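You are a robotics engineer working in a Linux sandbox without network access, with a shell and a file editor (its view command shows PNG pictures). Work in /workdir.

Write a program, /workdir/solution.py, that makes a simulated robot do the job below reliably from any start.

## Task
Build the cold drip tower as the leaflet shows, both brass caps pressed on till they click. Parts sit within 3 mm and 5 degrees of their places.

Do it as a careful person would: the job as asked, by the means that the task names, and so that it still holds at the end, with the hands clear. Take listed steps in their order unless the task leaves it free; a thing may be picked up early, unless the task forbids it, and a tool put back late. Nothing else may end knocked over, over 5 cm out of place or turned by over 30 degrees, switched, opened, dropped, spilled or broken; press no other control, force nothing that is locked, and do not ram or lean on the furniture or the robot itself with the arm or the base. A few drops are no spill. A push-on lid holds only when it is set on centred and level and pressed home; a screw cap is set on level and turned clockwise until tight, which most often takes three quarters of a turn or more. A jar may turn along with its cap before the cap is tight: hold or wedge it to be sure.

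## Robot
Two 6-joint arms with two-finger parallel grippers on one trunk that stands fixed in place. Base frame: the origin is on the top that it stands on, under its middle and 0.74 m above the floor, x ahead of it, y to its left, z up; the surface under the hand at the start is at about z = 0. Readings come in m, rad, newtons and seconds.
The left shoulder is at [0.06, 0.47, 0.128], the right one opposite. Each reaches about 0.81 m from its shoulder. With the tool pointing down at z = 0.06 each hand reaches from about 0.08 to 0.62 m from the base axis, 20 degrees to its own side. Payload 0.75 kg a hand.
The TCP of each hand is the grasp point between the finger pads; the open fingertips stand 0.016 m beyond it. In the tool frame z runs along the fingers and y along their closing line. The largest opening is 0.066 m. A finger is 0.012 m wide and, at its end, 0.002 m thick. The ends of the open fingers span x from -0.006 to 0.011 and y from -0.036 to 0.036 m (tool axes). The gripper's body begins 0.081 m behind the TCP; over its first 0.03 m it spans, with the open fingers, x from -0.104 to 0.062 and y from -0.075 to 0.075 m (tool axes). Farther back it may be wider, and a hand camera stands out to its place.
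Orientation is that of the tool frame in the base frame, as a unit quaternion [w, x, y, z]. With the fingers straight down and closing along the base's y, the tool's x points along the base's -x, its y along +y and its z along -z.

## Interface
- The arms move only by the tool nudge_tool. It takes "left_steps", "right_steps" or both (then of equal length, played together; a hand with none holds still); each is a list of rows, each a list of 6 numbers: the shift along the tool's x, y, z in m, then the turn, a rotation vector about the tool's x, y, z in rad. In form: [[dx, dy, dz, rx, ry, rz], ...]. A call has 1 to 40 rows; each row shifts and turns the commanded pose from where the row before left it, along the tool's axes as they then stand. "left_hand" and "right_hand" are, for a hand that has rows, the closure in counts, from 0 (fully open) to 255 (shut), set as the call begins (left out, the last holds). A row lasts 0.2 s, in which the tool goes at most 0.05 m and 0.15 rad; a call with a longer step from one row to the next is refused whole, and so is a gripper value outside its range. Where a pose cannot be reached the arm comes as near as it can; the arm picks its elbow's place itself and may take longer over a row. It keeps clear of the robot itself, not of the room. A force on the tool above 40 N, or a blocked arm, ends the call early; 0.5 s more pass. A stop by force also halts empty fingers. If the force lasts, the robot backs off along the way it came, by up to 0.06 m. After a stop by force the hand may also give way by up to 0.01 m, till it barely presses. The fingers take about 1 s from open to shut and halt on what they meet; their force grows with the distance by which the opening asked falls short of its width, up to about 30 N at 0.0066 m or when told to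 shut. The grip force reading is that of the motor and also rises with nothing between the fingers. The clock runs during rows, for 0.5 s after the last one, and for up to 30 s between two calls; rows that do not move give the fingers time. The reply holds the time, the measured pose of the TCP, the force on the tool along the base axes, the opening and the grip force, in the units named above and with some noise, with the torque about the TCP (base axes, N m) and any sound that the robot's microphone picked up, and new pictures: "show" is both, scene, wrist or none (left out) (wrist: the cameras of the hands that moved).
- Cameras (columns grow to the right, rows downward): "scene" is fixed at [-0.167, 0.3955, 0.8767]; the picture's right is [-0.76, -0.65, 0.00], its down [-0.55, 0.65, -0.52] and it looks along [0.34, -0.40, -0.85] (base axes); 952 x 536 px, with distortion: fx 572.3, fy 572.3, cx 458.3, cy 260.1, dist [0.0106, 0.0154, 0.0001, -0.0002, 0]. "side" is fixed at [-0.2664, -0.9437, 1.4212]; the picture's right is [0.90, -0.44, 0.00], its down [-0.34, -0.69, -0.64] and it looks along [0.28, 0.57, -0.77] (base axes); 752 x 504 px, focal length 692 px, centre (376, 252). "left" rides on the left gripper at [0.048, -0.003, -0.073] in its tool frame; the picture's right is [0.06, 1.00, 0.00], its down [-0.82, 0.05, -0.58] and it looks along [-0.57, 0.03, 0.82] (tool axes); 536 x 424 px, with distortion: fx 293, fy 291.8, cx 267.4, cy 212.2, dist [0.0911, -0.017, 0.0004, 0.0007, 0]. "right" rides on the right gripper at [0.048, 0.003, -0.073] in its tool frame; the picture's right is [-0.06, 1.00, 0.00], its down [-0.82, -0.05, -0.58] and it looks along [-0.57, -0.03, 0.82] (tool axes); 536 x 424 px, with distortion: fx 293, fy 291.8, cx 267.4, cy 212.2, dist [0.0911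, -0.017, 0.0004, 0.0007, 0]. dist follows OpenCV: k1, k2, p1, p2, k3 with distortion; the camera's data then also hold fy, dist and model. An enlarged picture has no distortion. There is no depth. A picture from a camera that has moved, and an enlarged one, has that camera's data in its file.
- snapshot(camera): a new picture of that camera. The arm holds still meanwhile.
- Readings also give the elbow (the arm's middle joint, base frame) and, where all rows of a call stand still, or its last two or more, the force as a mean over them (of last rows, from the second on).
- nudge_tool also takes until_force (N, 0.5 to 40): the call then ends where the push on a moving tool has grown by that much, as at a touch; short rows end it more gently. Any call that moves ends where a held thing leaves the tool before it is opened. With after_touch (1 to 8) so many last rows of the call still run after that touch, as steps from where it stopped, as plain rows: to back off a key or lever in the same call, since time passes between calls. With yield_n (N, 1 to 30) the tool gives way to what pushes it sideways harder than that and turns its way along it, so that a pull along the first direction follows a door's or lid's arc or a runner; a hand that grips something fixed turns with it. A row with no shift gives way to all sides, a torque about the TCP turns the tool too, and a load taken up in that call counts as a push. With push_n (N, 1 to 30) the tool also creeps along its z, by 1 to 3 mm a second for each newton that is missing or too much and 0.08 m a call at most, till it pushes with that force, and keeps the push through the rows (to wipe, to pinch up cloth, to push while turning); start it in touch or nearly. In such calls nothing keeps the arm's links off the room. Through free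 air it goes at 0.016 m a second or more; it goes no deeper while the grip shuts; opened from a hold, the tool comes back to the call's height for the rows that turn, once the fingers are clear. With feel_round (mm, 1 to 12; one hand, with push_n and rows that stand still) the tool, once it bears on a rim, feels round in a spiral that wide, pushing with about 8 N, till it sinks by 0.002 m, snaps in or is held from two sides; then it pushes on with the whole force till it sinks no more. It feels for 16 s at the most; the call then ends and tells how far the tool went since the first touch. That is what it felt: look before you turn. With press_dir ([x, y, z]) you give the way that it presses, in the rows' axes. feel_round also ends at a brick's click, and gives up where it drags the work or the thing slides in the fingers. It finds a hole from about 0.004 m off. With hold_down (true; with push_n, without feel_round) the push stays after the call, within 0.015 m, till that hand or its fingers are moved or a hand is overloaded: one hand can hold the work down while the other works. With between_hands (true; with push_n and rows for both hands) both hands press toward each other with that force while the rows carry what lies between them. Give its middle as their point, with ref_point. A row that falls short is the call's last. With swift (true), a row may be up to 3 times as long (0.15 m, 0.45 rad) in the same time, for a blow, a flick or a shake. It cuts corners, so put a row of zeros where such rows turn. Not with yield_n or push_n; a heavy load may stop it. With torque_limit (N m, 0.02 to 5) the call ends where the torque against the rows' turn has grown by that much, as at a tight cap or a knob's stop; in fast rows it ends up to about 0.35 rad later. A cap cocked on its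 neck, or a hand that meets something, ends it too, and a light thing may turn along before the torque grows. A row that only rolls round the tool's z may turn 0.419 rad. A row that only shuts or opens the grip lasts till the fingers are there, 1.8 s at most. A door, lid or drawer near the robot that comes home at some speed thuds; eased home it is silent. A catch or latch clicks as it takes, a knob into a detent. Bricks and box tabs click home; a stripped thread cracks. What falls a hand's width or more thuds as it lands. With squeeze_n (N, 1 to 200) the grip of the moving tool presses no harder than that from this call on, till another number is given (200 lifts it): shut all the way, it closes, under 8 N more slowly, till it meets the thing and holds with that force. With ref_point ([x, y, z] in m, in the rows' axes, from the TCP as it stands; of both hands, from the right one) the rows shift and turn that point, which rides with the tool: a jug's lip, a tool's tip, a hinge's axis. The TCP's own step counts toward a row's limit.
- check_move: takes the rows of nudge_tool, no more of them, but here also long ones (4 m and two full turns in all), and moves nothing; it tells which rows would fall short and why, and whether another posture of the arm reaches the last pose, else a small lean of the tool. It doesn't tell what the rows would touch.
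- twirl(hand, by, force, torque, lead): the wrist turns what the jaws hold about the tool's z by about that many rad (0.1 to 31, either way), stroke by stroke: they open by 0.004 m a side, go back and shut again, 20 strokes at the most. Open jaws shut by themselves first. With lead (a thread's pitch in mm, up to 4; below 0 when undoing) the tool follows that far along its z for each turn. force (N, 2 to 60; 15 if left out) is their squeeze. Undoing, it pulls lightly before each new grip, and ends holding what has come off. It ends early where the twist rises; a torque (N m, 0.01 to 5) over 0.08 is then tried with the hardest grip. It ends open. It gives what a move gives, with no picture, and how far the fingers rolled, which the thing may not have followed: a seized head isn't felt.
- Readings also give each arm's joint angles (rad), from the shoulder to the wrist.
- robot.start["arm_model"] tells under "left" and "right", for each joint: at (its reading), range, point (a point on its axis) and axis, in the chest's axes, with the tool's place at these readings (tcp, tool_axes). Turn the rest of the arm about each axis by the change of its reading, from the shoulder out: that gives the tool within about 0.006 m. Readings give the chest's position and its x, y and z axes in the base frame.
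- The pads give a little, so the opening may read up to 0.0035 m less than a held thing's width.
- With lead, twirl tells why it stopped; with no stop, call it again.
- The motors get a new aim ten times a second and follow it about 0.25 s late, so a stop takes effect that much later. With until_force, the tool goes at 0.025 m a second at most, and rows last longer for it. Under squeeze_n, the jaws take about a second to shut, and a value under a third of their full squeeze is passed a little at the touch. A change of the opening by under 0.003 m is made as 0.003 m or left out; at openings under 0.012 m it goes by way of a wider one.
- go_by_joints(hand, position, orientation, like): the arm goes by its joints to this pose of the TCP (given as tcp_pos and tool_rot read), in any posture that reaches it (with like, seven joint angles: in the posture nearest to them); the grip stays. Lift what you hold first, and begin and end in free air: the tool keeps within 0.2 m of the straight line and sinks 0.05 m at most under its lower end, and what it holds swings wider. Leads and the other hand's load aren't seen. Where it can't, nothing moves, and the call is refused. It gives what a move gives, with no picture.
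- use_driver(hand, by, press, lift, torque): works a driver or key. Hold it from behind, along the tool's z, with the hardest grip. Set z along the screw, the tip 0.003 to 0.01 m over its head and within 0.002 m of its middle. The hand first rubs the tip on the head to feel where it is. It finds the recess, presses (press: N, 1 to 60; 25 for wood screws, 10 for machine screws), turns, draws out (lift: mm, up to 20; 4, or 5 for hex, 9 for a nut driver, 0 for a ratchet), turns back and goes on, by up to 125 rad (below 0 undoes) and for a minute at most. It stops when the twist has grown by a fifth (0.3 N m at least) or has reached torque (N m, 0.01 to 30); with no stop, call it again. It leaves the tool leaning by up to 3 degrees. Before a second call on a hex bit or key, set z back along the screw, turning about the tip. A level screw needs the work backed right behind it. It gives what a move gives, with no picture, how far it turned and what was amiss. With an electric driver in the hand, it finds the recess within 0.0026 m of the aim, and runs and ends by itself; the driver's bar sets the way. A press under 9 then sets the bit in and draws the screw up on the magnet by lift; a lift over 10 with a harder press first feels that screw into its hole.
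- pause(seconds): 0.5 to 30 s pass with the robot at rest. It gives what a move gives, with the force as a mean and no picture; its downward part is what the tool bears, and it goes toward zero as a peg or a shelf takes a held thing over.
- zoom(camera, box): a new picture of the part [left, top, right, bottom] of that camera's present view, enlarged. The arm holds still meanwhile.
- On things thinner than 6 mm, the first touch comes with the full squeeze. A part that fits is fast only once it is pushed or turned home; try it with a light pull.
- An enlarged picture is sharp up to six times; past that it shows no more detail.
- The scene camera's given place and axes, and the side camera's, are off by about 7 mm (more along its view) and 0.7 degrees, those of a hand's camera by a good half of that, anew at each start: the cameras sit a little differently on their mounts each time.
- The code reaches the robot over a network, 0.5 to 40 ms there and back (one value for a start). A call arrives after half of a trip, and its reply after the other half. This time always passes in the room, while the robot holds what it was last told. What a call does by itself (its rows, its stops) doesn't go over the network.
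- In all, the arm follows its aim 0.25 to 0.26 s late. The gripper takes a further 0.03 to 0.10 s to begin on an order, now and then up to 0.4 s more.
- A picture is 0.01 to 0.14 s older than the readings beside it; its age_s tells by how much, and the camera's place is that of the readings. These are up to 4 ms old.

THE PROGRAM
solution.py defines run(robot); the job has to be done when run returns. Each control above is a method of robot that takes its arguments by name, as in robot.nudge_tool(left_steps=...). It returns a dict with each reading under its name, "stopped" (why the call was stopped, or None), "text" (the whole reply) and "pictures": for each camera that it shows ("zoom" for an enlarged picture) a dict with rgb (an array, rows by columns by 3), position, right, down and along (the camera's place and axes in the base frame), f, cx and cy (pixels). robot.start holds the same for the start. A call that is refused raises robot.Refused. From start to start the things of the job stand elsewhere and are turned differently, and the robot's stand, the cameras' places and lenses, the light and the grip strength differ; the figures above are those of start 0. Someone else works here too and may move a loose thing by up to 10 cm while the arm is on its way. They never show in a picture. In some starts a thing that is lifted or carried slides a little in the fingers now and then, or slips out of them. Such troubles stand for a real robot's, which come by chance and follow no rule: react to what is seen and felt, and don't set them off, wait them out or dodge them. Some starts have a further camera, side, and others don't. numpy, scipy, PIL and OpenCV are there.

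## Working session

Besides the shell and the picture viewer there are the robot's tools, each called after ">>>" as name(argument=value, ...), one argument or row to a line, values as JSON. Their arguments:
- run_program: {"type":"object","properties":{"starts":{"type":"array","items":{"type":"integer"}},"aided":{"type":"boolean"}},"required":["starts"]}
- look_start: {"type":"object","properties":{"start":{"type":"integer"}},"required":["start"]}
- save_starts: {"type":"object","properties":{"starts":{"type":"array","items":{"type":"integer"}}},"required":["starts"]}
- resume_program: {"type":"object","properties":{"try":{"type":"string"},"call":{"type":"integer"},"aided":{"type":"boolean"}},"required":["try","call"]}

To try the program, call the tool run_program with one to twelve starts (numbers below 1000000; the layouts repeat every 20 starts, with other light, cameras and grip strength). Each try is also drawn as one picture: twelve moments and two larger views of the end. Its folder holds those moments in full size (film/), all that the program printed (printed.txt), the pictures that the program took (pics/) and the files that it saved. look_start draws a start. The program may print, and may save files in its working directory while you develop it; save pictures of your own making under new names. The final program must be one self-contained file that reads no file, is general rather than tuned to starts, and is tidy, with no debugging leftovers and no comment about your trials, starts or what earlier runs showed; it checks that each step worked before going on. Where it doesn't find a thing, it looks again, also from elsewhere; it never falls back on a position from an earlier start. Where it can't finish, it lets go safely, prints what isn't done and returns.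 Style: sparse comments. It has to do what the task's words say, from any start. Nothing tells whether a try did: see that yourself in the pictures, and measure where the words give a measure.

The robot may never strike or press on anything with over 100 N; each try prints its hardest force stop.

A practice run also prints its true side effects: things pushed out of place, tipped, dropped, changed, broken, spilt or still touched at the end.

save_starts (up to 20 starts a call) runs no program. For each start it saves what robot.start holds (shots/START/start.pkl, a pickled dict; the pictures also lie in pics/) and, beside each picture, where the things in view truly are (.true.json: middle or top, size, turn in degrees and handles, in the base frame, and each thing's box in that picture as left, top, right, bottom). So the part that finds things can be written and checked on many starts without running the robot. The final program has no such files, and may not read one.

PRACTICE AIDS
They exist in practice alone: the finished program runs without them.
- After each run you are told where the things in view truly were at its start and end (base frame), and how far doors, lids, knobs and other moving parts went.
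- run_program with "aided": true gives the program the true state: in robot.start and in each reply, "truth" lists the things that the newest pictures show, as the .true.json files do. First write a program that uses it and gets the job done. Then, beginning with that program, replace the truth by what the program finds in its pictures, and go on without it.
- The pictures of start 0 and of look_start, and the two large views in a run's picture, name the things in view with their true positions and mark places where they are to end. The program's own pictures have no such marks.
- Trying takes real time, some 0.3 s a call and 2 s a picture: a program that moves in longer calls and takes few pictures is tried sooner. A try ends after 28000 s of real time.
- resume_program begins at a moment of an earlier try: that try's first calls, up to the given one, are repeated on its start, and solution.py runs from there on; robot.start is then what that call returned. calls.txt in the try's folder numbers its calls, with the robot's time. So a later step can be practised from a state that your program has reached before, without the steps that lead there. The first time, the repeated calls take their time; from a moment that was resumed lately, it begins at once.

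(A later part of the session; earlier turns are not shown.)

```bash
cd /workdir; cat dev/m3.py dev/m4.py
```

```text
# Finding the things

CLEARNESS = {'carafe': 0.14, 'pale post': 0.18, 'board': 0.17, 'base': 0.17, 'deck': 0.22, 'dark post': 0.24,
             'chamber': 0.26, 'glass': 0.22, 'needle': 0.29}
SURE, LIKELY = 0.75, 0.45
CELL = 6 * MM
FIELD = np.arange(-0.03, 0.56, CELL), np.arange(-0.6, 0.6, CELL), np.array([6, 16, 28, 42, 58, 76, 96]) * MM


def rests(shape):
    """The ways in which a shape may rest, with its middle over the origin."""
    if shape.slabs:
        turns = list(about(2, np.arange(12) * np.pi / 12))
    else:
        turns = [np.eye(3), about(0, np.pi)]
        if shape.height > shape.radius:
            turns += list(about(2, np.arange(10) * np.pi / 5) @ about(1, np.pi / 2))
    poses = [pose(-R @ shape.middle, R) for R in turns]
    return [shifted(T, UP * (5 * MM - apply(T, shape.skin)[:, 2].min())) for T in poses]


def votes(shape, maps, voxels):
    """For each way to rest, how well the colours fit the shape at each place on the table."""
    total = sum(likeness[pixel] * weight for likeness, (pixel, weight) in zip(maps, voxels))
    volume = (total / (sum(weight for _, weight in voxels) + 0.3)).reshape([len(axis) for axis in FIELD])
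    near = np.arange(-np.ceil(shape.bulk / CELL) - 3, np.ceil(shape.bulk / CELL) + 4) * CELL
    heat = []
    for T in rests(shape):
        d = shape.distance(apply(inv(T), grid(near, near, FIELD[2]))).reshape(len(near), len(near), -1)
        inside, around = d < 3 * MM, (d > 8 * MM) & (d < 20 * MM) & (d < 3 * MM).any((0, 1))
        kernel = (inside / inside.sum() - 0.7 * around / around.sum()).astype(np.float32)
        heat.append(sum(cv2.filter2D(volume[..., k], -1, kernel[..., k], borderType=cv2.BORDER_CONSTANT)
                        for k in np.flatnonzero(inside.any((0, 1)))))
    return np.array(heat)


def facing(stages, spot):
    """The nearest stages that have this spot in view."""
    stages = sorted(stages, key=lambda s: norm(s[1][:3, 3] - spot))
    return [s for s in stages if s[0].whole[s[0].index(s[0].project(apply(inv(s[1]), spot)))]][:9]


class World(Belief):
    def __init__(self):
        super().__init__()
        self.white = {}

    def calibrate(self, hand, views):
        """Takes the table's colour and the camera's place on the hand from its own pictures."""
        view = views[0]
        rgb = np.sort([v.rgb for v in views], axis=0)[-3]
        still = View(hand, dict(rgb=rgb, f=view.f, cx=view.centre[0], cy=view.centre[1]), view.stance)
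        still.whole, still.depth = view.whole, view.depth
        fingers = Thing('fingers', finger_edges(view.stance[hand].opening))
        self.set(fingers, np.eye(4), spread(0.05, 0.05), hand)
        self.shake(self.sights([still], [fingers]), self.P, tries=1500, rounds=6)
        self.accept(self.fit([still], [fingers])[0])
        self.forget(fingers)
        for view in views:
            self.cover(view)
        pixels = np.concatenate([view.rgb[::6, ::6][view.free[::6, ::6]] for view in views]).astype(float)
        pixels = pixels[np.argsort(pixels.sum(1))]
        self.white[hand] = np.median(pixels[len(pixels) // 2:len(pixels) * 9 // 10], axis=0)

    def register(self, base, views):
        """Finds the base and the arms' errors together, first by colour and then by edges."""
        spots = grid(np.arange(-120, 121, 16), np.arange(-72, 73, 16), [20]) * MM
        inside = (abs(spots[:, :2]) < [0.1, 0.05]).all(1) & (norm(spots[:, :2], axis=1) > 0.027)
        weights = np.where(inside, 1 / inside.sum(), -1 / (~inside).sum())
        maps = {v: cv2.GaussianBlur((v.likeness('base', self.white[v.hand]) - 0.5) * v.free[::2, ::2], (0, 0), 2)
                for v in views}

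        def patch(sight, moves, *_):
            return maps[sight.view][sight.view.index(sight.moved(moves, spots), 2)] @ weights

        found = []
        for yaw in (0, np.pi / 2):
            self.x = self.prior.copy()
            self.set(base, pose([0.27, 0, 0], about(2, yaw)), spread([70, 70, 0], [0, 0, 35]))
            rating = self.shake(self.sights(views, [base], 12, 5), self.P, tries=400, rounds=8, rate=patch)
            found.append((rating, self.x.copy(), self.where(base)))
        _, self.x, T = max(found, key=first)
        self.set(base, T, spread([20, 20, 0], [0, 0, 8]))
        self.shake(self.sights(views, [base], 12, 5), self.P / 4, rounds=6, rate=patch)
        self.shake(self.sights(views, [base]), self.P / 16, tries=300, rounds=6)
        P, sights = self.fit(views, [base], ((8, 3.5),) + STAGES)
        if len(sights) < 4 or np.percentile([s.support for s in sights], 25) < 0.45:
            self.x = self.prior.copy()
            return False
        self.accept(P)
        return True

    def voxels(self, views, level=0):
        """Pixels and weights, for each view, of a grid over this level."""
        points, result = (grid(*FIELD) + UP * level).astype(np.float32), []
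        for view in views:
            X = apply(inv(self.frames(view)[0][0]).astype(np.float32), points)
            u = view.project(X)
            weight = (view.free[view.index(u)] & (X[:, 2] > 0.03)) / (1 + ((X * X).sum(1) / 0.1) ** 2)
            result.append((tuple(i.astype(np.int16) for i in view.index(u, 2)), weight))
        return level, result

    def stages(self, thing, views):
        """For each view: the camera, the poses of the other things and the likeness to the thing's colour."""
        return [(view, camera, {t: found[t][0] for t in self.things}, view.likeness(thing.kind, self.white[view.hand]))
                for view in views for (camera, _), found in [self.frames(view)]]

    def match(self, thing, T, stages, cov, rounds=2, **effort):
        """Refines a guess at a thing's pose by its edges, with the rest held; rates it by edges and colour."""
        for k in range(rounds):
            sights = [Sight(view, camera, thing, {**scene, thing: T}) for view, camera, scene, _ in stages]
            sights = sorted((s for s in sights if len(s.X) >= 10), key=lambda s: -len(s.X))[:7]
            move, rating = search(sights, cov / 6 ** k, self.rng, **effort)
            T = T @ twist(move)
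        inner, colours = apply(T, 0.88 * thing.shape.skin + 0.12 * thing.shape.middle), [[0]]
        for view, camera, _, likeness in stages:
            u = view.project(apply(inv(camera), inner))
            colours.append(likeness[view.index(u[view.free[view.index(u)]], 2)])
        rating *= np.concatenate(colours).mean() * (0.8 if T[2, 2] < -0.7 else 1) * (len(sights) > 1)
        return rating / CLEARNESS.get(thing.kind, 0.33), T

    def air(self, thing, T):
        """Distance of the thing from the nearest other one or the table; below zero where it reaches in."""
        gaps = [apply(T, thing.shape.skin)[:, 2].min()]
        for other in self.things:
            if other.parent not in SIDE and other is not thing and not ('post' in thing.kind and other.kind == 'peg'):
                between = inv(self.where(other)) @ T
                gaps += [other.shape.distance(apply(between, thing.shape.skin)).min(),
                         thing.shape.distance(apply(inv(between), other.shape.skin)).min()]
        return min(gaps)

    def find(self, thing, views, voxels, allowed=None):
        """Looks for a thing all over a level; returns how well it was seen, about 1 for well, and its pose."""
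        shape, stages, (level, pixels) = thing.shape, self.stages(thing, views), voxels
        heat = votes(shape, [stage[3] for stage in stages], pixels)
        cells = grid(*FIELD[:2], [level]).reshape(*heat.shape[1:], 3)
        heat *= allowed(cells) if allowed else 1
        for solid, T in FIXTURES + [(t.shape, self.where(t)) for t in self.things if t.kind in (thing.kind, 'leaflet')]:
            heat[:, solid.distance(apply(inv(T), cells + UP * 0.02)) < 15 * MM] = 0
        cov, best = spread([9, 6, 5], [3, 3, 8]) if shape.slabs else spread([6, 6, 5], [12, 12, 0]), (0, None)
        for _ in range(5):
            spot = cells[np.unravel_index(heat.max(0).argmax(), heat.shape[1:])]
            close, nearest = norm(cells - spot, axis=-1) < 0.6 * shape.bulk + CELL, facing(stages, spot)
            ranks = heat[:, close].max(1)
            guesses = [self.match(thing, shifted(T, cells[close][k]), nearest[:6], cov, 1, tries=100)
                       for T, rank, k in zip(rests(shape), ranks, heat[:, close].argmax(1))
                       if rank > max(0.7 * ranks.max(), 0.05)]
            guesses = [T for _, T in sorted(guesses, key=first, reverse=True)[:2]]
            for T in guesses + [T @ shape.flip for T in guesses[:1]]:
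                rating, T = self.match(thing, T, nearest, cov / 2, 3)
                best = max(best, (rating * np.interp(abs(self.air(thing, T)), [3 * MM, 10 * MM], [1, 0]), T), key=first)
            if best[0] > SURE and thing.kind != 'board':
                break
            heat[:, close] = 0
        return best

    def probe(self, thing, views, T):
        """Like find, for a thing that may have fallen onto this seat."""
        stages, cov = facing(self.stages(thing, views), T[:3, 3]), spread([4, 4, 5], [10, 10, 3])
        return max((self.match(thing, shifted(guess, UP * height), stages, cov, 3)
                    for guess in (T, T @ thing.shape.flip) for height in (0, 8 * MM, 20 * MM)), key=first)


# Planning

# Width, heights of the fingertips on the part, and how far behind the tips it is held, in mm
GRIPS = {
    'carafe': (56, (20, 28), 9), 'chamber': (48, (24, 34), 9), 'glass': (58, (30, 40), 9),
    'white lid': (46, (5,), 4), 'black lid': (48, (6.3,), 4), 'blue lid': (58, (6.3,), 4),
    'dark post': (22, (52, 66), 8), 'pale post': (22, (40, 52), 8), 'deck': (56, (2,), 4),
    'plunger': (8, (43.5,), 5), 'needle': (13, (68,), 5), 'cap': (20, (4,), 6),
}
# Further heights, for a part that lies in a tight spot
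SPARE = {'dark post': (4, 28), 'pale post': (4, 22), 'plunger': (14, 29), 'needle': (18, 36, 52),
         'carafe': (4,), 'chamber': (13, 43), 'glass': (22, 49)}
TILTS = np.array([-1.9, -1.6, -1.3, -0.9, -0.5, -0.25, 0, 0.25, 0.5, 0.7, 0.9, 1.05, 1.2, 1.35, 1.6, 1.9])
LOWEST = np.array([-1.1, -1.75, 0.3, -2.9, 0.25, -2.9])
HIGHEST = np.array([1.31, 1.17, 2.9, 2.9, 1.9, 2.9])
BACK, RISE = 70 * MM, 40 * MM


def grips(kind):
    """Poses of the tool on a part, each with a cost."""
    _, heights, depth = GRIPS[kind]
    shifts = (0, -14, 14, -26, 26, -44, 44, -62, 62) if kind == 'deck' else (0,)
    tilt, height, shift = grid(TILTS, heights + SPARE.get(kind, ()), shifts).T
    pad = np.c_[3.5 + 3 * np.sin(tilt), 0 * tilt, np.full(len(tilt), 16 - depth)] * MM
    G = pointing(np.outer(shift * MM, [1, 0, 0]), 0, tilt) @ pose(-pad)
    tips = apply(G, finger(0, 1, [0])[0])[..., 2].min(1)
    cost = 0.8 * (tilt - 0.5) ** 2 + abs(shift) / 25 + 5 * (~np.isin(height, heights) | (abs(shift) > 30))
    return shifted(G, np.outer(height * MM - tips, UP)), cost


def spins(thing, T):
    """The poses in which the thing looks just as it does in T."""
    if thing.shape.slabs:
        return T @ pose(R=about(2, np.array([0, np.pi])))
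    return T @ pose(R=about(2, np.arctan2(T[2, 1], T[2, 0]) + np.arange(24) * np.pi / 12))


def gaping(kind):
    return min(GRIPS[kind][0] * MM + 16 * MM, OPEN)


def backed(T, distances):
    return T[..., None, :, :] @ pose(-np.outer(distances, UP))


def raised(T, heights):
    return pose(np.outer(heights, UP)) @ T[..., None, :, :]


def strain(q):
    """Cost of postures near the limits or with a twisted forearm; infinite beyond them."""
    edge = np.minimum(q - LOWEST, HIGHEST - q)
    cost = (np.maximum(0, 1 - edge / [0.1, 0.1, 0.45, 0.3, 0.4, 0.3]) ** 2).sum(-1)
    return np.where((edge >= 0).all(-1), 1.5 * cost + 0.12 * q[..., 3] ** 2 + 0.04 * q[..., 5] ** 2, np.inf)


class Planner(World):
    floor = 0
    # Postures of the arms at which this step went wrong before
    shunned = ()

    def balls(self, hand, q, opening, load=None):
        """Balls that cover the arm, the fingers and a load, given as a thing and its pose in the hand."""
        frames, back = self.chain(hand, q)[0], np.array([0, 5, 11, 19, 29, 41, 54, 68, 82]) * MM
        cuts = np.concatenate([finger(opening, sign, back) for sign in (1, -1)])
        local = np.concatenate([cuts, (cuts[:, :1] + cuts[:, 3:]) / 2], 1).reshape(-1, 3)
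        radii = np.repeat(np.tile(0.1 * back, 2), 5)
        if load:
            skin = load[0].shape.skin
            skin = apply(load[1], skin[np.linspace(0, len(skin) - 1, min(len(skin), 90)).astype(int)])
            local, radii = np.r_[local, skin], np.r_[radii, np.full(len(skin), 2 * MM)]
        middles, sizes = arm_balls(frames)
        return np.concatenate([apply(frames[-1], local), middles], -2), np.r_[radii, sizes + 4 * MM]

    def room(self, middles, radii, skip=None, others=None):
        """Free space round each ball, up to 40 mm; others are the balls of the other arm."""
        points, radii = middles.reshape(-1, 3), np.broadcast_to(radii, middles.shape[:-1]).ravel()
        d = np.minimum(np.minimum(points[:, 2] - self.floor, 0.66 - points[:, 0]) - radii, 0.04)
        solids = [(t.shape, self.where(t), 0) for t in self.things if t.parent not in SIDE and t is not skip]
        # The robot stops short of its own stand by itself, so the margin there may shrink when a step is hard
        solids += [(*fixture, min(len(self.shunned), 3) * 4 * MM) for fixture in FIXTURES]
        for shape, T, give in solids:
            middle = apply(T, shape.middle)
            near = np.flatnonzero((points[:, 2] - radii < apply(T, shape.skin)[:, 2].max() + 0.04)
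                                  & (abs(points[:, 1] - middle[1]) < shape.bulk + 0.09))
            d[near] = np.minimum(d[near], shape.distance(apply(inv(T), points[near])) - radii[near] + give)
        if others is not None:
            for middle, radius in zip(*others):
                d = np.minimum(d, norm(points - middle, axis=1) - radii - radius - 15 * MM)
        return d.reshape(middles.shape[:-1])

    def toll(self, hand, T, opening, load=None, skip=None, others=None):
        """Cost of each series of tool poses; infinite where the arm cannot follow it freely."""
        q = self.solve(hand, T)
        cost = strain(q).max(-1)
        cost[~(abs(np.diff(q, axis=-2)).max((-1, -2), initial=0) < 0.7)] = np.inf
        for postures in self.shunned:
            cost += 6 * np.fmax(0, 1 - norm(q - postures[hand], axis=-1).min(-1) / 0.35)
        good = np.isfinite(cost)
        if good.any():
            d = self.room(*self.balls(hand, q[good], opening, load), skip, others).min(-2)
            tight = np.maximum(0, 1 - d / (14 * MM)) ** 2
            cost[good] += np.where(d.min(-1) > -0.6 * MM, 0.08 * tight.sum(-1) + 2 * tight[:, -24:].max(-1), np.inf)
        return cost

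    def pick_toll(self, hand, thing, T):
        toll = self.toll(hand, backed(T, [0, BACK / 4, BACK / 2, BACK]), gaping(thing.kind), skip=thing)
        good = np.isfinite(toll)
        toll[good] += self.toll(hand, raised(T[good], [RISE / 2, RISE, 1.5 * RISE]), GRIPS[thing.kind][0] * MM, skip=thing)
        return toll / 2 + 3 * T[..., 2, 1] ** 2

    def place_toll(self, hand, thing, T, entry):
        width = GRIPS[thing.kind][0] * MM
        toll = self.toll(hand, raised(T, np.linspace(0, entry + RISE, 4)), width, skip=thing)
        good = np.isfinite(toll)
        toll[good] += self.toll(hand, backed(T[good], [0, BACK / 3, BACK]), min(width + 12 * MM, OPEN), skip=thing)
        return toll / 2

    def grasp(self, thing, start, end, entry=0):
        """The cheapest way to take the thing in one pose and set it down in another: cost, hand and grip."""
        G, extra = grips(thing.kind)
        picks, options = spins(thing, start)[:, None] @ G, []
        for hand in SIDE:
            pick = self.pick_toll(hand, thing, picks)
            cost = extra + pick.min(0)
            good = np.isfinite(cost)
            cost[good] += self.place_toll(hand, thing, spins(thing, end)[:, None] @ G[good], entry).min(0)
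            best = cost.argmin()
            options.append((cost[best], hand, inv(start) @ picks[pick[:, best].argmin(), best]))
        return min(options, key=first)

    def havens(self, thing):
        """Free places on the table and the boards, as poses in which the thing rests there."""
        ways = [T for T in rests(thing.shape) if abs(T[2, 2] - 0.5 * (thing.kind != 'needle')) < 0.6]
        for _ in range(1500):
            level, T = self.rng.choice([0, 10 * MM]), ways[self.rng.integers(len(ways)) * self.rng.integers(2)]
            T = shifted(T, [self.rng.uniform(0.12, 0.42), self.rng.normal(0, 0.15), level - 5 * MM])
            skin = apply(T, thing.shape.skin)
            if (self.room(skin + UP * 25 * MM, 0, thing).min() > 20 * MM
                    and self.room(skin * [1, 1, 0] + UP * (level + 2 * MM), 0, thing).max() < 3 * MM
                    and self.air(thing, shifted(T, UP * 25 * MM)) > 20 * MM):
                yield T

    def stopover(self, thing, seat, entry):
        """A free place from which the thing can go to its seat, after the way to put it there."""
        options = []
        for T in itertools.islice(self.havens(thing), 120):
            cost, hand, G = self.grasp(thing, self.where(thing), T)
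            cost += self.grasp(thing, T, seat, entry)[0] if np.isfinite(cost) else 0
            options.append((cost + 1 - T[2, 2], hand, G, T))
            if np.isfinite([option[0] for option in options]).sum() > 5:
                break
        return min(options, key=first, default=(np.inf,))

    def shoves(self, thing):
        """Ways to slide the thing to a more open place: cost, hand, pose of the shut fingers on it, stroke."""
        start, reach, turns = self.where(thing), np.arange(0, 0.12, 2 * MM), np.arange(24) * np.pi / 12
        middle, skin = apply(start, thing.shape.middle), apply(start, thing.shape.skin)[:, 2]
        foot, heights = np.r_[middle[:2], skin.min()], (5 * MM, min(0.7 * np.ptp(skin), 14 * MM))
        heading, tilt, behind, height = grid(turns[::2], (-0.75, -0.4, 0, 0.4, 0.75), (0, 5 * MM, 12 * MM), heights).T
        for way, hand in itertools.product(about(2, turns)[..., 0], SIDE):
            edge = reach[np.argmax(thing.shape.distance(apply(inv(start), middle - np.outer(reach, way))) > 6 * MM)]
            tips = foot - np.outer(edge + behind, way) + np.outer(height, UP)
            T = pointing(tips, heading, tilt) @ pose(finger(0, 1, [0])[0].mean(0) * [-1, 0, -1])
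            entry = self.toll(hand, backed(T, [0, BACK / 4, BACK / 2, BACK]), 0) + 100 * (height + behind)
            good = np.isfinite(entry)
            for length in (30 * MM, 60 * MM, 100 * MM) if good.any() else ():
                path, end = np.outer(np.linspace(0.1, 1.1, 11), way * length), shifted(start, way * length)
                if min(self.air(thing, shifted(start, step + UP * 3 * MM)) for step in path) < -0.5 * MM:
                    break
                strokes = np.outer(behind[good] + length, way)
                along = pose(strokes[:, None] * np.linspace(0, 1, 7)[:, None]) @ T[good, None]
                along = np.concatenate([along, backed(along[:, -1], [BACK / 2, BACK])], 1)
                cost = entry[good] + self.toll(hand, along, 0, skip=thing) + 30 * length
                if np.isfinite(cost).any():
                    brink = self.room(foot + path, 0, thing).max() > 2 * MM
                    headroom = self.room(foot + way * length + UP * 0.15, 0.11, thing)
                    cost += 5 * brink + min(self.grasp(thing, end, end)[0], 40 - 300 * headroom)
                    yield cost.min(), hand, inv(start) @ T[good][cost.argmin()], strokes[cost.argmin()]

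    def lookout(self, hand, target, others, side):
        """Joint angles from which this hand's camera sees the target past the other arm; side rates its bearings."""
        heading, tilt, reach = grid(np.arange(24) * np.pi / 12, (0.1, 0.35, 0.6, 0.85), (0.17, 0.22, 0.28, 0.35)).T
        camera = mount(SIDE[hand])
        T = pointing(target, heading, tilt) @ pose(-apply(camera, np.outer(reach, [0, -0.25, 0.97])))
        eye = (T @ camera)[:, :3, 3]
        ray = (eye - target) / reach[:, None]
        cost = self.toll(hand, T[:, None], OPEN, others=others)
        line = target + ray[:, None] * np.linspace(0.045, 0.16, 9)[:, None]
        blocked = np.maximum(0, 1 - self.room(line, 0, others=(others[0], others[1] - 15 * MM)).min(1) / 0.022)
        cost += 3 * blocked + 10 * reach + 4 * (ray[:, 2] - 0.55) ** 2 + side(ray[:, :2] / norm(ray[:, :2], axis=1)[:, None])
        return self.solve(hand, T[cost.argmin()]) if np.isfinite(cost.min()) else None

    def route(self, hand, start, goal, opening, load, others):
        """A free way through joint space, as a list of postures, or None."""
        def clear(q):
            return self.room(*self.balls(hand, q, opening, load), others=others)

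        ends = np.array([start, goal])
        drifts = np.r_[np.zeros((3, 2)), self.rng.normal(0, 0.035, (20, 2))]
        moves = pose(np.c_[drifts, np.r_[0.04, 0.09, 0.16, self.rng.uniform(0.04, 0.24, 20)]])
        lifts = self.solve(hand, moves @ self.tool(hand, ends)[:, None]).reshape(-1, 6)
        mixed = start + (goal - start) * self.rng.uniform(size=(40, 1)) + self.rng.normal(0, 0.25, (40, 6))
        mixed[:, 1] -= self.rng.uniform(0, 0.7, 40)
        nodes = np.r_[lifts, [rest_posture(hand)], mixed]
        nodes = nodes[np.isfinite(strain(nodes))]
        nodes = np.r_[ends, nodes[clear(nodes).min(-1) > 0.022]]
        spots, given = self.balls(hand, nodes, opening)[0][:, ::12], clear(ends)
        lengths = norm(spots[:, None] - spots, axis=-1).max(-1) + 0.08 * norm(nodes[:, None] - nodes, axis=-1) + 0.03
        passed = set()
        for _ in range(400):
            before, way = dijkstra(lengths, indices=1, return_predecessors=True)[1], [0]
            if before[0] < 0:
                return None
            while way[-1] != 1:
                way.append(before[way[-1]])
            for a, b in zip(way, way[1:]):
                if (a, b) not in passed:
                    t = np.linspace(0, 1, int(lengths[a, b] / 0.015) + 2)[:, None]
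                    need = np.full((len(t), given.shape[1]), 0.02)
                    for end, along in ((a, t), (b, 1 - t)):
                        need = np.minimum(need, given[end] - 3 * MM + 0.15 * along * lengths[a, b]) if end < 2 else need
                    if (clear(nodes[a] + t * (nodes[b] - nodes[a])) < need).any():
                        lengths[a, b] = lengths[b, a] = 0
                        break
                    passed.add((a, b))
            else:
                return nodes[way]
        return None


def rest_posture(hand):
    side = SIDE[hand]
    return inverse(side, pointing([0.26, -0.33 * side, 0.26], 0.6 * side, 0.1))
```

```bash
cd /workdir; cat dev/m5.py dev/m6.py
```

```text
# Moving and looking

FAINT = {'carafe': 0.17, 'glass': 0.22}


class Trouble(Exception):
    pass


class Arm:
    """An arm's readings and its commanded joint angles, which lead them by sag and friction."""

    def __init__(self, hand):
        self.hand, self.side = hand, SIDE[hand]
        self.q = self.aim = self.opening = self.load = None
        self.way, self.bias = np.zeros(6), np.zeros((2, 6))

    def lag(self, q, way):
        r = norm((links(self.side, q)[4][:3, 3] - shoulder(self.side))[:2])
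        sag = np.array([0, -0.055 * r, -0.005, 0, -0.002, 0])
        friction = np.array([0.002, 0.006 + 0.03 * r, 0.009, 0.002, 0.004, 0.003])
        return sag + way * friction + (1 + way) / 2 * self.bias[0] + (1 - way) / 2 * self.bias[1]

    def aims(self, path):
        result, last = [], self.q
        for q in path:
            moving = abs(q - last) > [0.0005, 0.0008, 0.0008, 0.002, 0.002, 0.004]
            self.way, last = np.where(moving, np.sign(q - last), self.way), np.where(moving, q, last)
            result.append(q + self.lag(q, self.way))
        return result

    def learn(self, goal):
        self.bias += np.array([self.way >= 0, self.way <= 0]) * 0.5 * np.clip(goal - self.q, -0.015, 0.015)

    def rows(self, aims):
        """Rows that lead through these aims, none of them too long."""
        poses = forward(self.side, np.array([self.aim] + list(aims)))
        self.aim, rows = aims[-1], []
        for row in untwist(inv(poses[:-1]) @ poses[1:]):
            n = int(max(norm(row[:3]) / 0.048, norm(row[3:]) / 0.145)) + 1
            parts = twist(np.outer(np.arange(n + 1) / n, row))
            rows += untwist(inv(parts[:-1]) @ parts[1:]).tolist()
        return rows


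def eased(count):
    t = np.arange(1, count + 1)[:, None] / count
    return t - 0.4 * np.sin(2 * np.pi * t) / (2 * np.pi)


def swing(side, nodes):
    """Postures, a row apart, that lead through the nodes."""
    path = []
    for a, b in zip(nodes, nodes[1:]):
        poses = forward(side, np.linspace(a, b, 11))
        steps = untwist(inv(poses[:-1]) @ poses[1:])
        count = 10 * max(norm(steps[:, :3], axis=1).max() / 0.03, norm(steps[:, 3:], axis=1).max() / 0.1)
        path += list(a + (b - a) * eased(int(count) + 1))
    return path


def other(hand):
    return 'left' if hand == 'right' else 'right'


def jaws(hand, opening):
    if opening is None:
        return {}
    return {hand + '_hand': int(np.interp(opening / MM, [0, 10, 19, 35, 50, 66], [255, 220, 180, 120, 60, 0]))}


class Rig(Planner):
    def __init__(self, robot):
        super().__init__()
        self.robot, self.arms = robot, {hand: Arm(hand) for hand in SIDE}
        self.clicked, self.seen = False, []
        self.read(robot.start)
        for hand in SIDE:
            self.relax(hand)

    def read(self, reply):
        self.reply = reply
        for hand, arm in self.arms.items():
            q = read_joints(hand, reply)
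            keep = 1 if arm.q is None else np.exp(-norm(q - arm.q) / 0.5)
            self.loosen(hand, LOCAL * (1 - keep ** 2), keep)
            arm.q, arm.opening = q, reply[hand + '_width']

    def relax(self, hand):
        """Makes the command agree with where the arm is."""
        arm = self.arms[hand]
        arm.aim, arm.way, T = arm.q, np.zeros(6), forward(arm.side, arm.q)
        turn = np.roll(Rotation.from_matrix(T[:3, :3]).as_quat(), 1)
        with contextlib.suppress(self.robot.Refused):
            self.read(self.robot.go_by_joints(hand=hand, position=T[:3, 3].tolist(), orientation=turn.tolist(),
                                              like=list(self.reply[hand + '_joint angles'])))

    def send(self, rows, rest=1, **options):
        """Plays the rows of one or both hands; raises Trouble if they are cut short."""
        count = max(len(r) for r in rows.values()) + rest
        rows = {hand: r + [[0.0] * 6] * (count - len(r)) for hand, r in rows.items()}
        for k in range(0, count, 40):
            self.read(self.robot.nudge_tool(**{hand + '_steps': r[k:k + 40] for hand, r in rows.items()}, **options))
            self.clicked |= re.search('heard:.*(snap|click)', self.reply['text']) is not None
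            if self.reply['stopped'] or 'out of reach' in self.reply['text']:
                why = self.reply['stopped'] or 'out of reach'
                for hand in rows:
                    self.relax(hand)
                raise Trouble(f'the move was cut short: {why}')

    def follow(self, paths, learn=True, **options):
        self.send({hand: self.arms[hand].rows(self.arms[hand].aims(path)) for hand, path in paths.items()}, **options)
        for hand in paths if learn else ():
            self.arms[hand].learn(paths[hand][-1])

    def tcp(self, hand):
        return self.tool(hand, self.arms[hand].q)

    def glide(self, hand, T, stride=8 * MM, **options):
        """Moves the tool along a straight line."""
        start = self.tcp(hand)
        move = untwist(inv(start) @ T)
        count = int(max(norm(move[:3]) / stride, norm(move[3:]) / 0.05)) + 1
        path = self.solve(hand, start @ twist(eased(count) * move))
        if not (abs(np.diff(np.r_[[self.arms[hand].q], path], axis=0)) < 0.5).all():
            raise Trouble('a straight move is out of reach')
        self.follow({hand: path}, **options)

    def bulk(self, hand, q=None):
        """The balls of an arm that the other one has to avoid."""
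        arm = self.arms[hand]
        middles, radii = self.balls(hand, arm.q if q is None else q, arm.opening, self.cargo(hand))
        keep = (radii > 0.01) | (np.arange(len(radii)) % 7 == 0)
        return middles[..., keep, :].reshape(-1, 3), np.resize(np.maximum(radii[keep], 0.01), middles[..., keep, 0].size)

    def cargo(self, hand):
        load = self.arms[hand].load
        return load and (load, self.where(load))

    def travel(self, hand, goals, opening=None, oust=True):
        """Moves to the first of these postures; the other arm makes way for all of them if it has to."""
        arm, mate, goals = self.arms[hand], other(hand), np.reshape(goals, (-1, 6))
        for k in range(6):
            (middles, radii), (places, sizes) = self.bulk(hand, goals), self.bulk(mate)
            if oust and (k == 2 or (norm(middles[:, None] - places, axis=-1) - radii[:, None] - sizes).min() < 8 * MM):
                self.travel(mate, rest_posture(mate), oust=False)
                oust = False
            width = arm.opening if opening is None else opening
            nodes = self.route(hand, arm.q, goals[0], width, self.cargo(hand), self.bulk(mate))
            if nodes is not None:
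                return self.follow({hand: swing(arm.side, nodes)}, **jaws(hand, opening))
        raise Trouble(f'the {hand} arm finds no free way')

    def grip(self, hand, opening):
        self.send({hand: []}, rest=2 if opening else 5, **jaws(hand, opening))

    def snap(self, hands, keys=None):
        stance = {hand: Stance(arm.q, arm.opening, keys[hand] if keys else hand) for hand, arm in self.arms.items()}
        return [View(hand, self.robot.snapshot(camera=hand)['pictures'][hand], stance) for hand in hands]

    def look(self, hands, doubts=()):
        """Takes pictures and updates all that is known. Doubts are things and how far they may have moved."""
        views = self.snap(hands)
        for view in views:
            self.cover(view)
        for thing in self.things:
            if thing.parent in SIDE:
                self.loosen(thing, spread(0.15, 0.3))
            elif thing.kind in GRIPS:
                self.loosen(thing, spread(0.04, [0.03, 0.03, 0]))
            elif thing.kind in ('base', 'board'):
                self.loosen(thing, spread([0.15, 0.15, 0], [0, 0, 0.05]))
        steady = [t for t in self.things if t not in dict(doubts)]
        self.shake(self.sights(views, steady, 8), self.P, tries=60)
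        if doubts:
            self.fit(views, steady, STAGES[:2])
        for thing, cov in doubts:
            self.recheck(thing, views, cov)
        P, self.seen = self.fit(views, self.things)
        self.accept(P)
        return views

    def recheck(self, thing, views, cov):
        """Searches round a thing's place, and far along each of its axes, and takes a clearly better one."""
        sights = self.sights(views, [thing])
        for sight in sights:
            sight.A = np.eye(6)
        here = search(sights, spread(0.4, 0.4), self.rng, tries=40)[1]
        ranges = [cov] + [cov / 9 + spread(13 * axis, 0) for axis in np.eye(3)]
        move, rating = max((search(sights, P, self.rng, tries=300, rounds=6) for P in ranges), key=lambda f: f[1])
        if rating > 1.12 * here + 0.015:
            self.set(thing, thing.origin @ twist(self.x[self.span[thing]]) @ twist(move), cov / 4, thing.parent)

    def present(self, *things, least=0.3):
        """Whether the last pictures bore out enough of these things' outlines, as far as they were in view."""
        sights = [s for s in self.seen if s.thing in things]
        return sum(len(s.X) * (s.support - FAINT.get(s.thing.kind, least)) for s in sights) >= 0


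# Keeping track of the parts

PARTS = ['deck', 'deck', 'blue lid', 'white lid', 'black lid', 'dark post', 'dark post', 'glass', 'chamber',
         'plunger', 'needle', 'pale post', 'pale post', 'cap', 'cap', 'carafe']
# What stands on each board to hold the posts and the needle, and where, in mm
HOLDERS = [('left', 'peg', 30, 30), ('left', 'peg', 30, 90), ('right', 'peg', 30, -30), ('right', 'peg', 30, -90),
           ('right', 'ring', 30, 40)]
# Place, heading and tilt of the left tool; the right one mirrors them
SURVEY = [(0.37, 0.13, 0.27, 1.5, -0.2), (0.2, 0.4, 0.2, -0.2, -0.1), (0.17, 0.31, 0.25, -1.3, -0.1),
          (0.26, 0.17, 0.22, -1.4, -0.1), (0.26, 0.16, 0.2, -1.1, 0.4), (0.39, 0.19, 0.26, -1.8, -0.1),
          (0.41, 0.15, 0.25, -2.9, -0.2), (0.3, 0.32, 0.22, -1.9, 0.4), (0.33, 0.3, 0.26, -1.7, -0.1),
          (0.38, 0.47, 0.27, -1.9, -0.1), (0.36, 0.49, 0.21, -1.6, 0.0)]


def survey_posture(hand, x, y, z, heading, tilt):
    side = SIDE[hand]
    return inverse(side, pointing([x, -side * y - 0.02 * (side > 0), z], -side * heading, tilt))


def upright(T):
    """The pose turned upright about its origin, by the least angle."""
    turn = np.cross(T[:3, 2], UP)
    return pose(T[:3, 3], rot(turn / (norm(turn) + 1e-12) * np.arctan2(norm(turn), T[2, 2])) @ T[:3, :3])


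def lean(T):
    return np.degrees(np.arccos(np.clip(T[2, 2], -1, 1)))


def jiggle(thing, shift, turn):
    return spread(shift, [turn, turn, turn * bool(thing.shape.slabs)])


class Scout(Rig):
    # Where a part was last before it went missing
    trace = None

    def survey(self, lower):
        """Calibrates the arms and finds the things; tells whether that went well."""
        World.__init__(self)
        views = []
        for k, station in enumerate(np.subtract(SURVEY, [0, 0, lower, 0, 0])):
            self.follow({h: swing(arm.side, [arm.q, survey_posture(h, *station)]) for h, arm in self.arms.items()})
            for hand in SIDE:
                self.put((hand, k), LOCAL)
            views += self.snap(SIDE, {hand: (hand, k) for hand in SIDE})
        for hand in SIDE:
            self.calibrate(hand, [view for view in views if view.hand == hand])
        found = self.locate(views)
        for key in itertools.product(SIDE, range(len(SURVEY))):
            self.drop(key)
        return found

    def locate(self, views):
        self.base, boards = Thing('base'), {hand: Thing('board') for hand in SIDE}
        if not self.register(self.base, views):
            return False
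        voxels, middle = self.voxels(views), self.where(self.base)[1, 3]
        for hand, board in boards.items():
            rating, T = self.find(board, views, voxels, lambda cells: (middle - cells[..., 1]) * SIDE[hand] > 0.1)
            if rating < LIKELY / 2:
                return False
            T = pose(T[:3, 3] * [1, 1, 0], about(2, np.arctan(T[1, 0] / T[0, 0])))
            self.set(board, T, spread([3, 3, 0], [0, 0, 1]))
        for hand, kind, x, y in HOLDERS:
            self.set(Thing(kind), pose(np.array([x, y, 10]) * MM), spread([1, 1, 0], 0), boards[hand])
        leaflet, middle = Thing('leaflet'), sum(self.where(board)[:3, 3] for board in boards.values()) / 2
        self.set(leaflet, pose(middle + [0.232, 0.005, 0.133], about(1, -np.pi / 3)), spread([8, 10, 8], [0.5, 2, 0.5]))
        self.shake(self.sights(views, [leaflet]), self.P, tries=400)
        self.accept(self.fit(views, [*boards.values(), leaflet, self.base])[0])
        self.gather(views, LIKELY)
        self.stale = bool(self.missing())
        return len(self.missing()) < 3

    def lose(self, thing):
        T = self.tcp(thing.parent) if thing.parent in SIDE else self.where(thing)
        self.stale, self.trace = True, T[:3, 3] * [1, 1, 0]
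        self.forget(thing)

    def missing(self):
        kinds = list(PARTS)
        for thing in self.things:
            if thing.kind in kinds:
                kinds.remove(thing.kind)
        return kinds

    def loose(self, kinds=GRIPS):
        return [thing for thing in self.things if thing.parent is None and thing.kind in kinds]

    def tower(self):
        return [self.base] + [thing for thing in self.things if thing.parent is self.base]

    def gather(self, views, least, seats=()):
        """Finds the missing parts: on the table, on the base and the decks, or on one of the seats."""
        levels = [0] + [self.where(t)[2, 3] + t.shape.slabs[-1][1][2] - 5 * MM for t in self.tower() if t.shape.slabs]
        voxels, base, found = functools.cache(lambda level: self.voxels(views, level)), inv(self.where(self.base)), []

        def on_tower(cells):
            return (abs(apply(base, cells)[..., :2]) < [0.105, 0.055]).all(-1)

        for thing in map(Thing, self.missing()):
            best = max([(0, None)] + [self.probe(thing, views, T) for kind, T in seats if kind == thing.kind], key=first)
            for level in levels:
                if best[0] < SURE:
                    best = max(best, self.find(thing, views, voxels(level), on_tower if level else None), key=first)
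            if best[0] > least:
                self.set(thing, best[1], jiggle(thing, 3, 4))
                self.recheck(thing, views, jiggle(thing, 2, 2))
                found.append(thing)
        self.accept(self.fit(views, self.things)[0])
        for thing in found:
            self.settle(thing)

    def sweep(self, hand):
        """Pictures of the whole table, from places that differ each time."""
        views = []
        for station in SURVEY:
            varied = station + self.rng.normal(0, [0.015, 0.015, 0, 0.1, 0.05], (12, 5))
            varied[:, 2] += np.linspace(0, 0.12, 12)
            q = np.array([survey_posture(hand, *row) for row in varied])
            q = q[np.isfinite(strain(q))]
            for goal in q[self.room(*self.balls(hand, q, OPEN)).min(-1) > 25 * MM][:1]:
                self.travel(hand, goal, OPEN)
                views += self.look([hand])
        return views

    def peer(self, hand, spots):
        """Pictures of some spots, each given with the side from which to see it."""
        views = []
        self.travel(other(hand), rest_posture(other(hand)))
        for target, turn in spots:
            away = about(2, turn)[:2, 1] * SIDE[hand]
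            post = self.lookout(hand, target, self.bulk(other(hand)), lambda bearings: 3 * bearings @ away)
            if post is not None:
                self.travel(hand, post, OPEN)
                views += self.look([hand])
        return views

    def circle(self, hand):
        foot, top = self.where(self.base)[:3, 3], max(self.where(t)[2, 3] + t.shape.height for t in self.tower())
        return self.peer(hand, [(foot + UP * z, turn) for z, turn in ((top - 0.02, -1), (top - 0.02, 1), (top / 2, 0))])

    def retrace(self, hand):
        return self.peer(hand, [] if self.trace is None else [(self.trace, turn) for turn in (-2.4, -0.8, 0.8, 2.4)])

    def rescan(self, hand, seats):
        """Looks again, keeping high, and finds anew what is not where it was."""
        views, self.floor = [], 0.125
        try:
            for way, hand, least in ((self.sweep, hand, SURE), (self.retrace, hand, SURE), (self.circle, hand, SURE),
                                     (self.circle, other(hand), SURE), (self.sweep, other(hand), LIKELY)):
                views += way(hand)
                self.seen = self.fit(views, self.things)[1]
                if not self.present(self.base):
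                    self.relocate(views)
                for thing in self.loose():
                    if not self.present(thing):
                        self.forget(thing)
                self.gather(views, least, seats)
                if not self.missing():
                    break
            self.stale = False
        finally:
            self.floor = 0

    def relocate(self, views):
        before = self.where(self.base)
        T = self.where(self.base) if self.register(self.base, views) else before
        self.set(self.base, max(spins(self.base, T), key=lambda S: S[:3, 0] @ before[:3, 0]), spread([2, 2, 0], [0, 0, 1]))

    def pin_down(self, thing, T, shift, turn):
        """Takes it as measured that the thing has this pose on its parent; the spreads are in the parent's axes."""
        i, A = self.span[thing], adjoint(pose(R=T[:3, :3].T))
        gain = self.P[:, i] @ np.linalg.inv(self.P[np.ix_(i, i)] + A @ spread(shift, turn) @ A.T)
        self.x = self.x + gain @ (untwist(inv(thing.origin) @ T) - self.x[i])
        self.accept(self.P - gain @ self.P[i])

    def settle(self, thing):
        """A thing that seems to rest on the table or a board does so exactly."""
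        T = self.where(thing)
        T = upright(T) if lean(T) < 3 else T
        low = apply(T, thing.shape.skin)[:, 2].min()
        floor = 10 * MM * (low > 5 * MM)
        if abs(low - floor) < 3 * MM:
            self.pin_down(thing, shifted(T, UP * (floor - low)), [99, 99, 0.2], [0.3, 0.3, 99] if lean(T) < 3 else 99)
```

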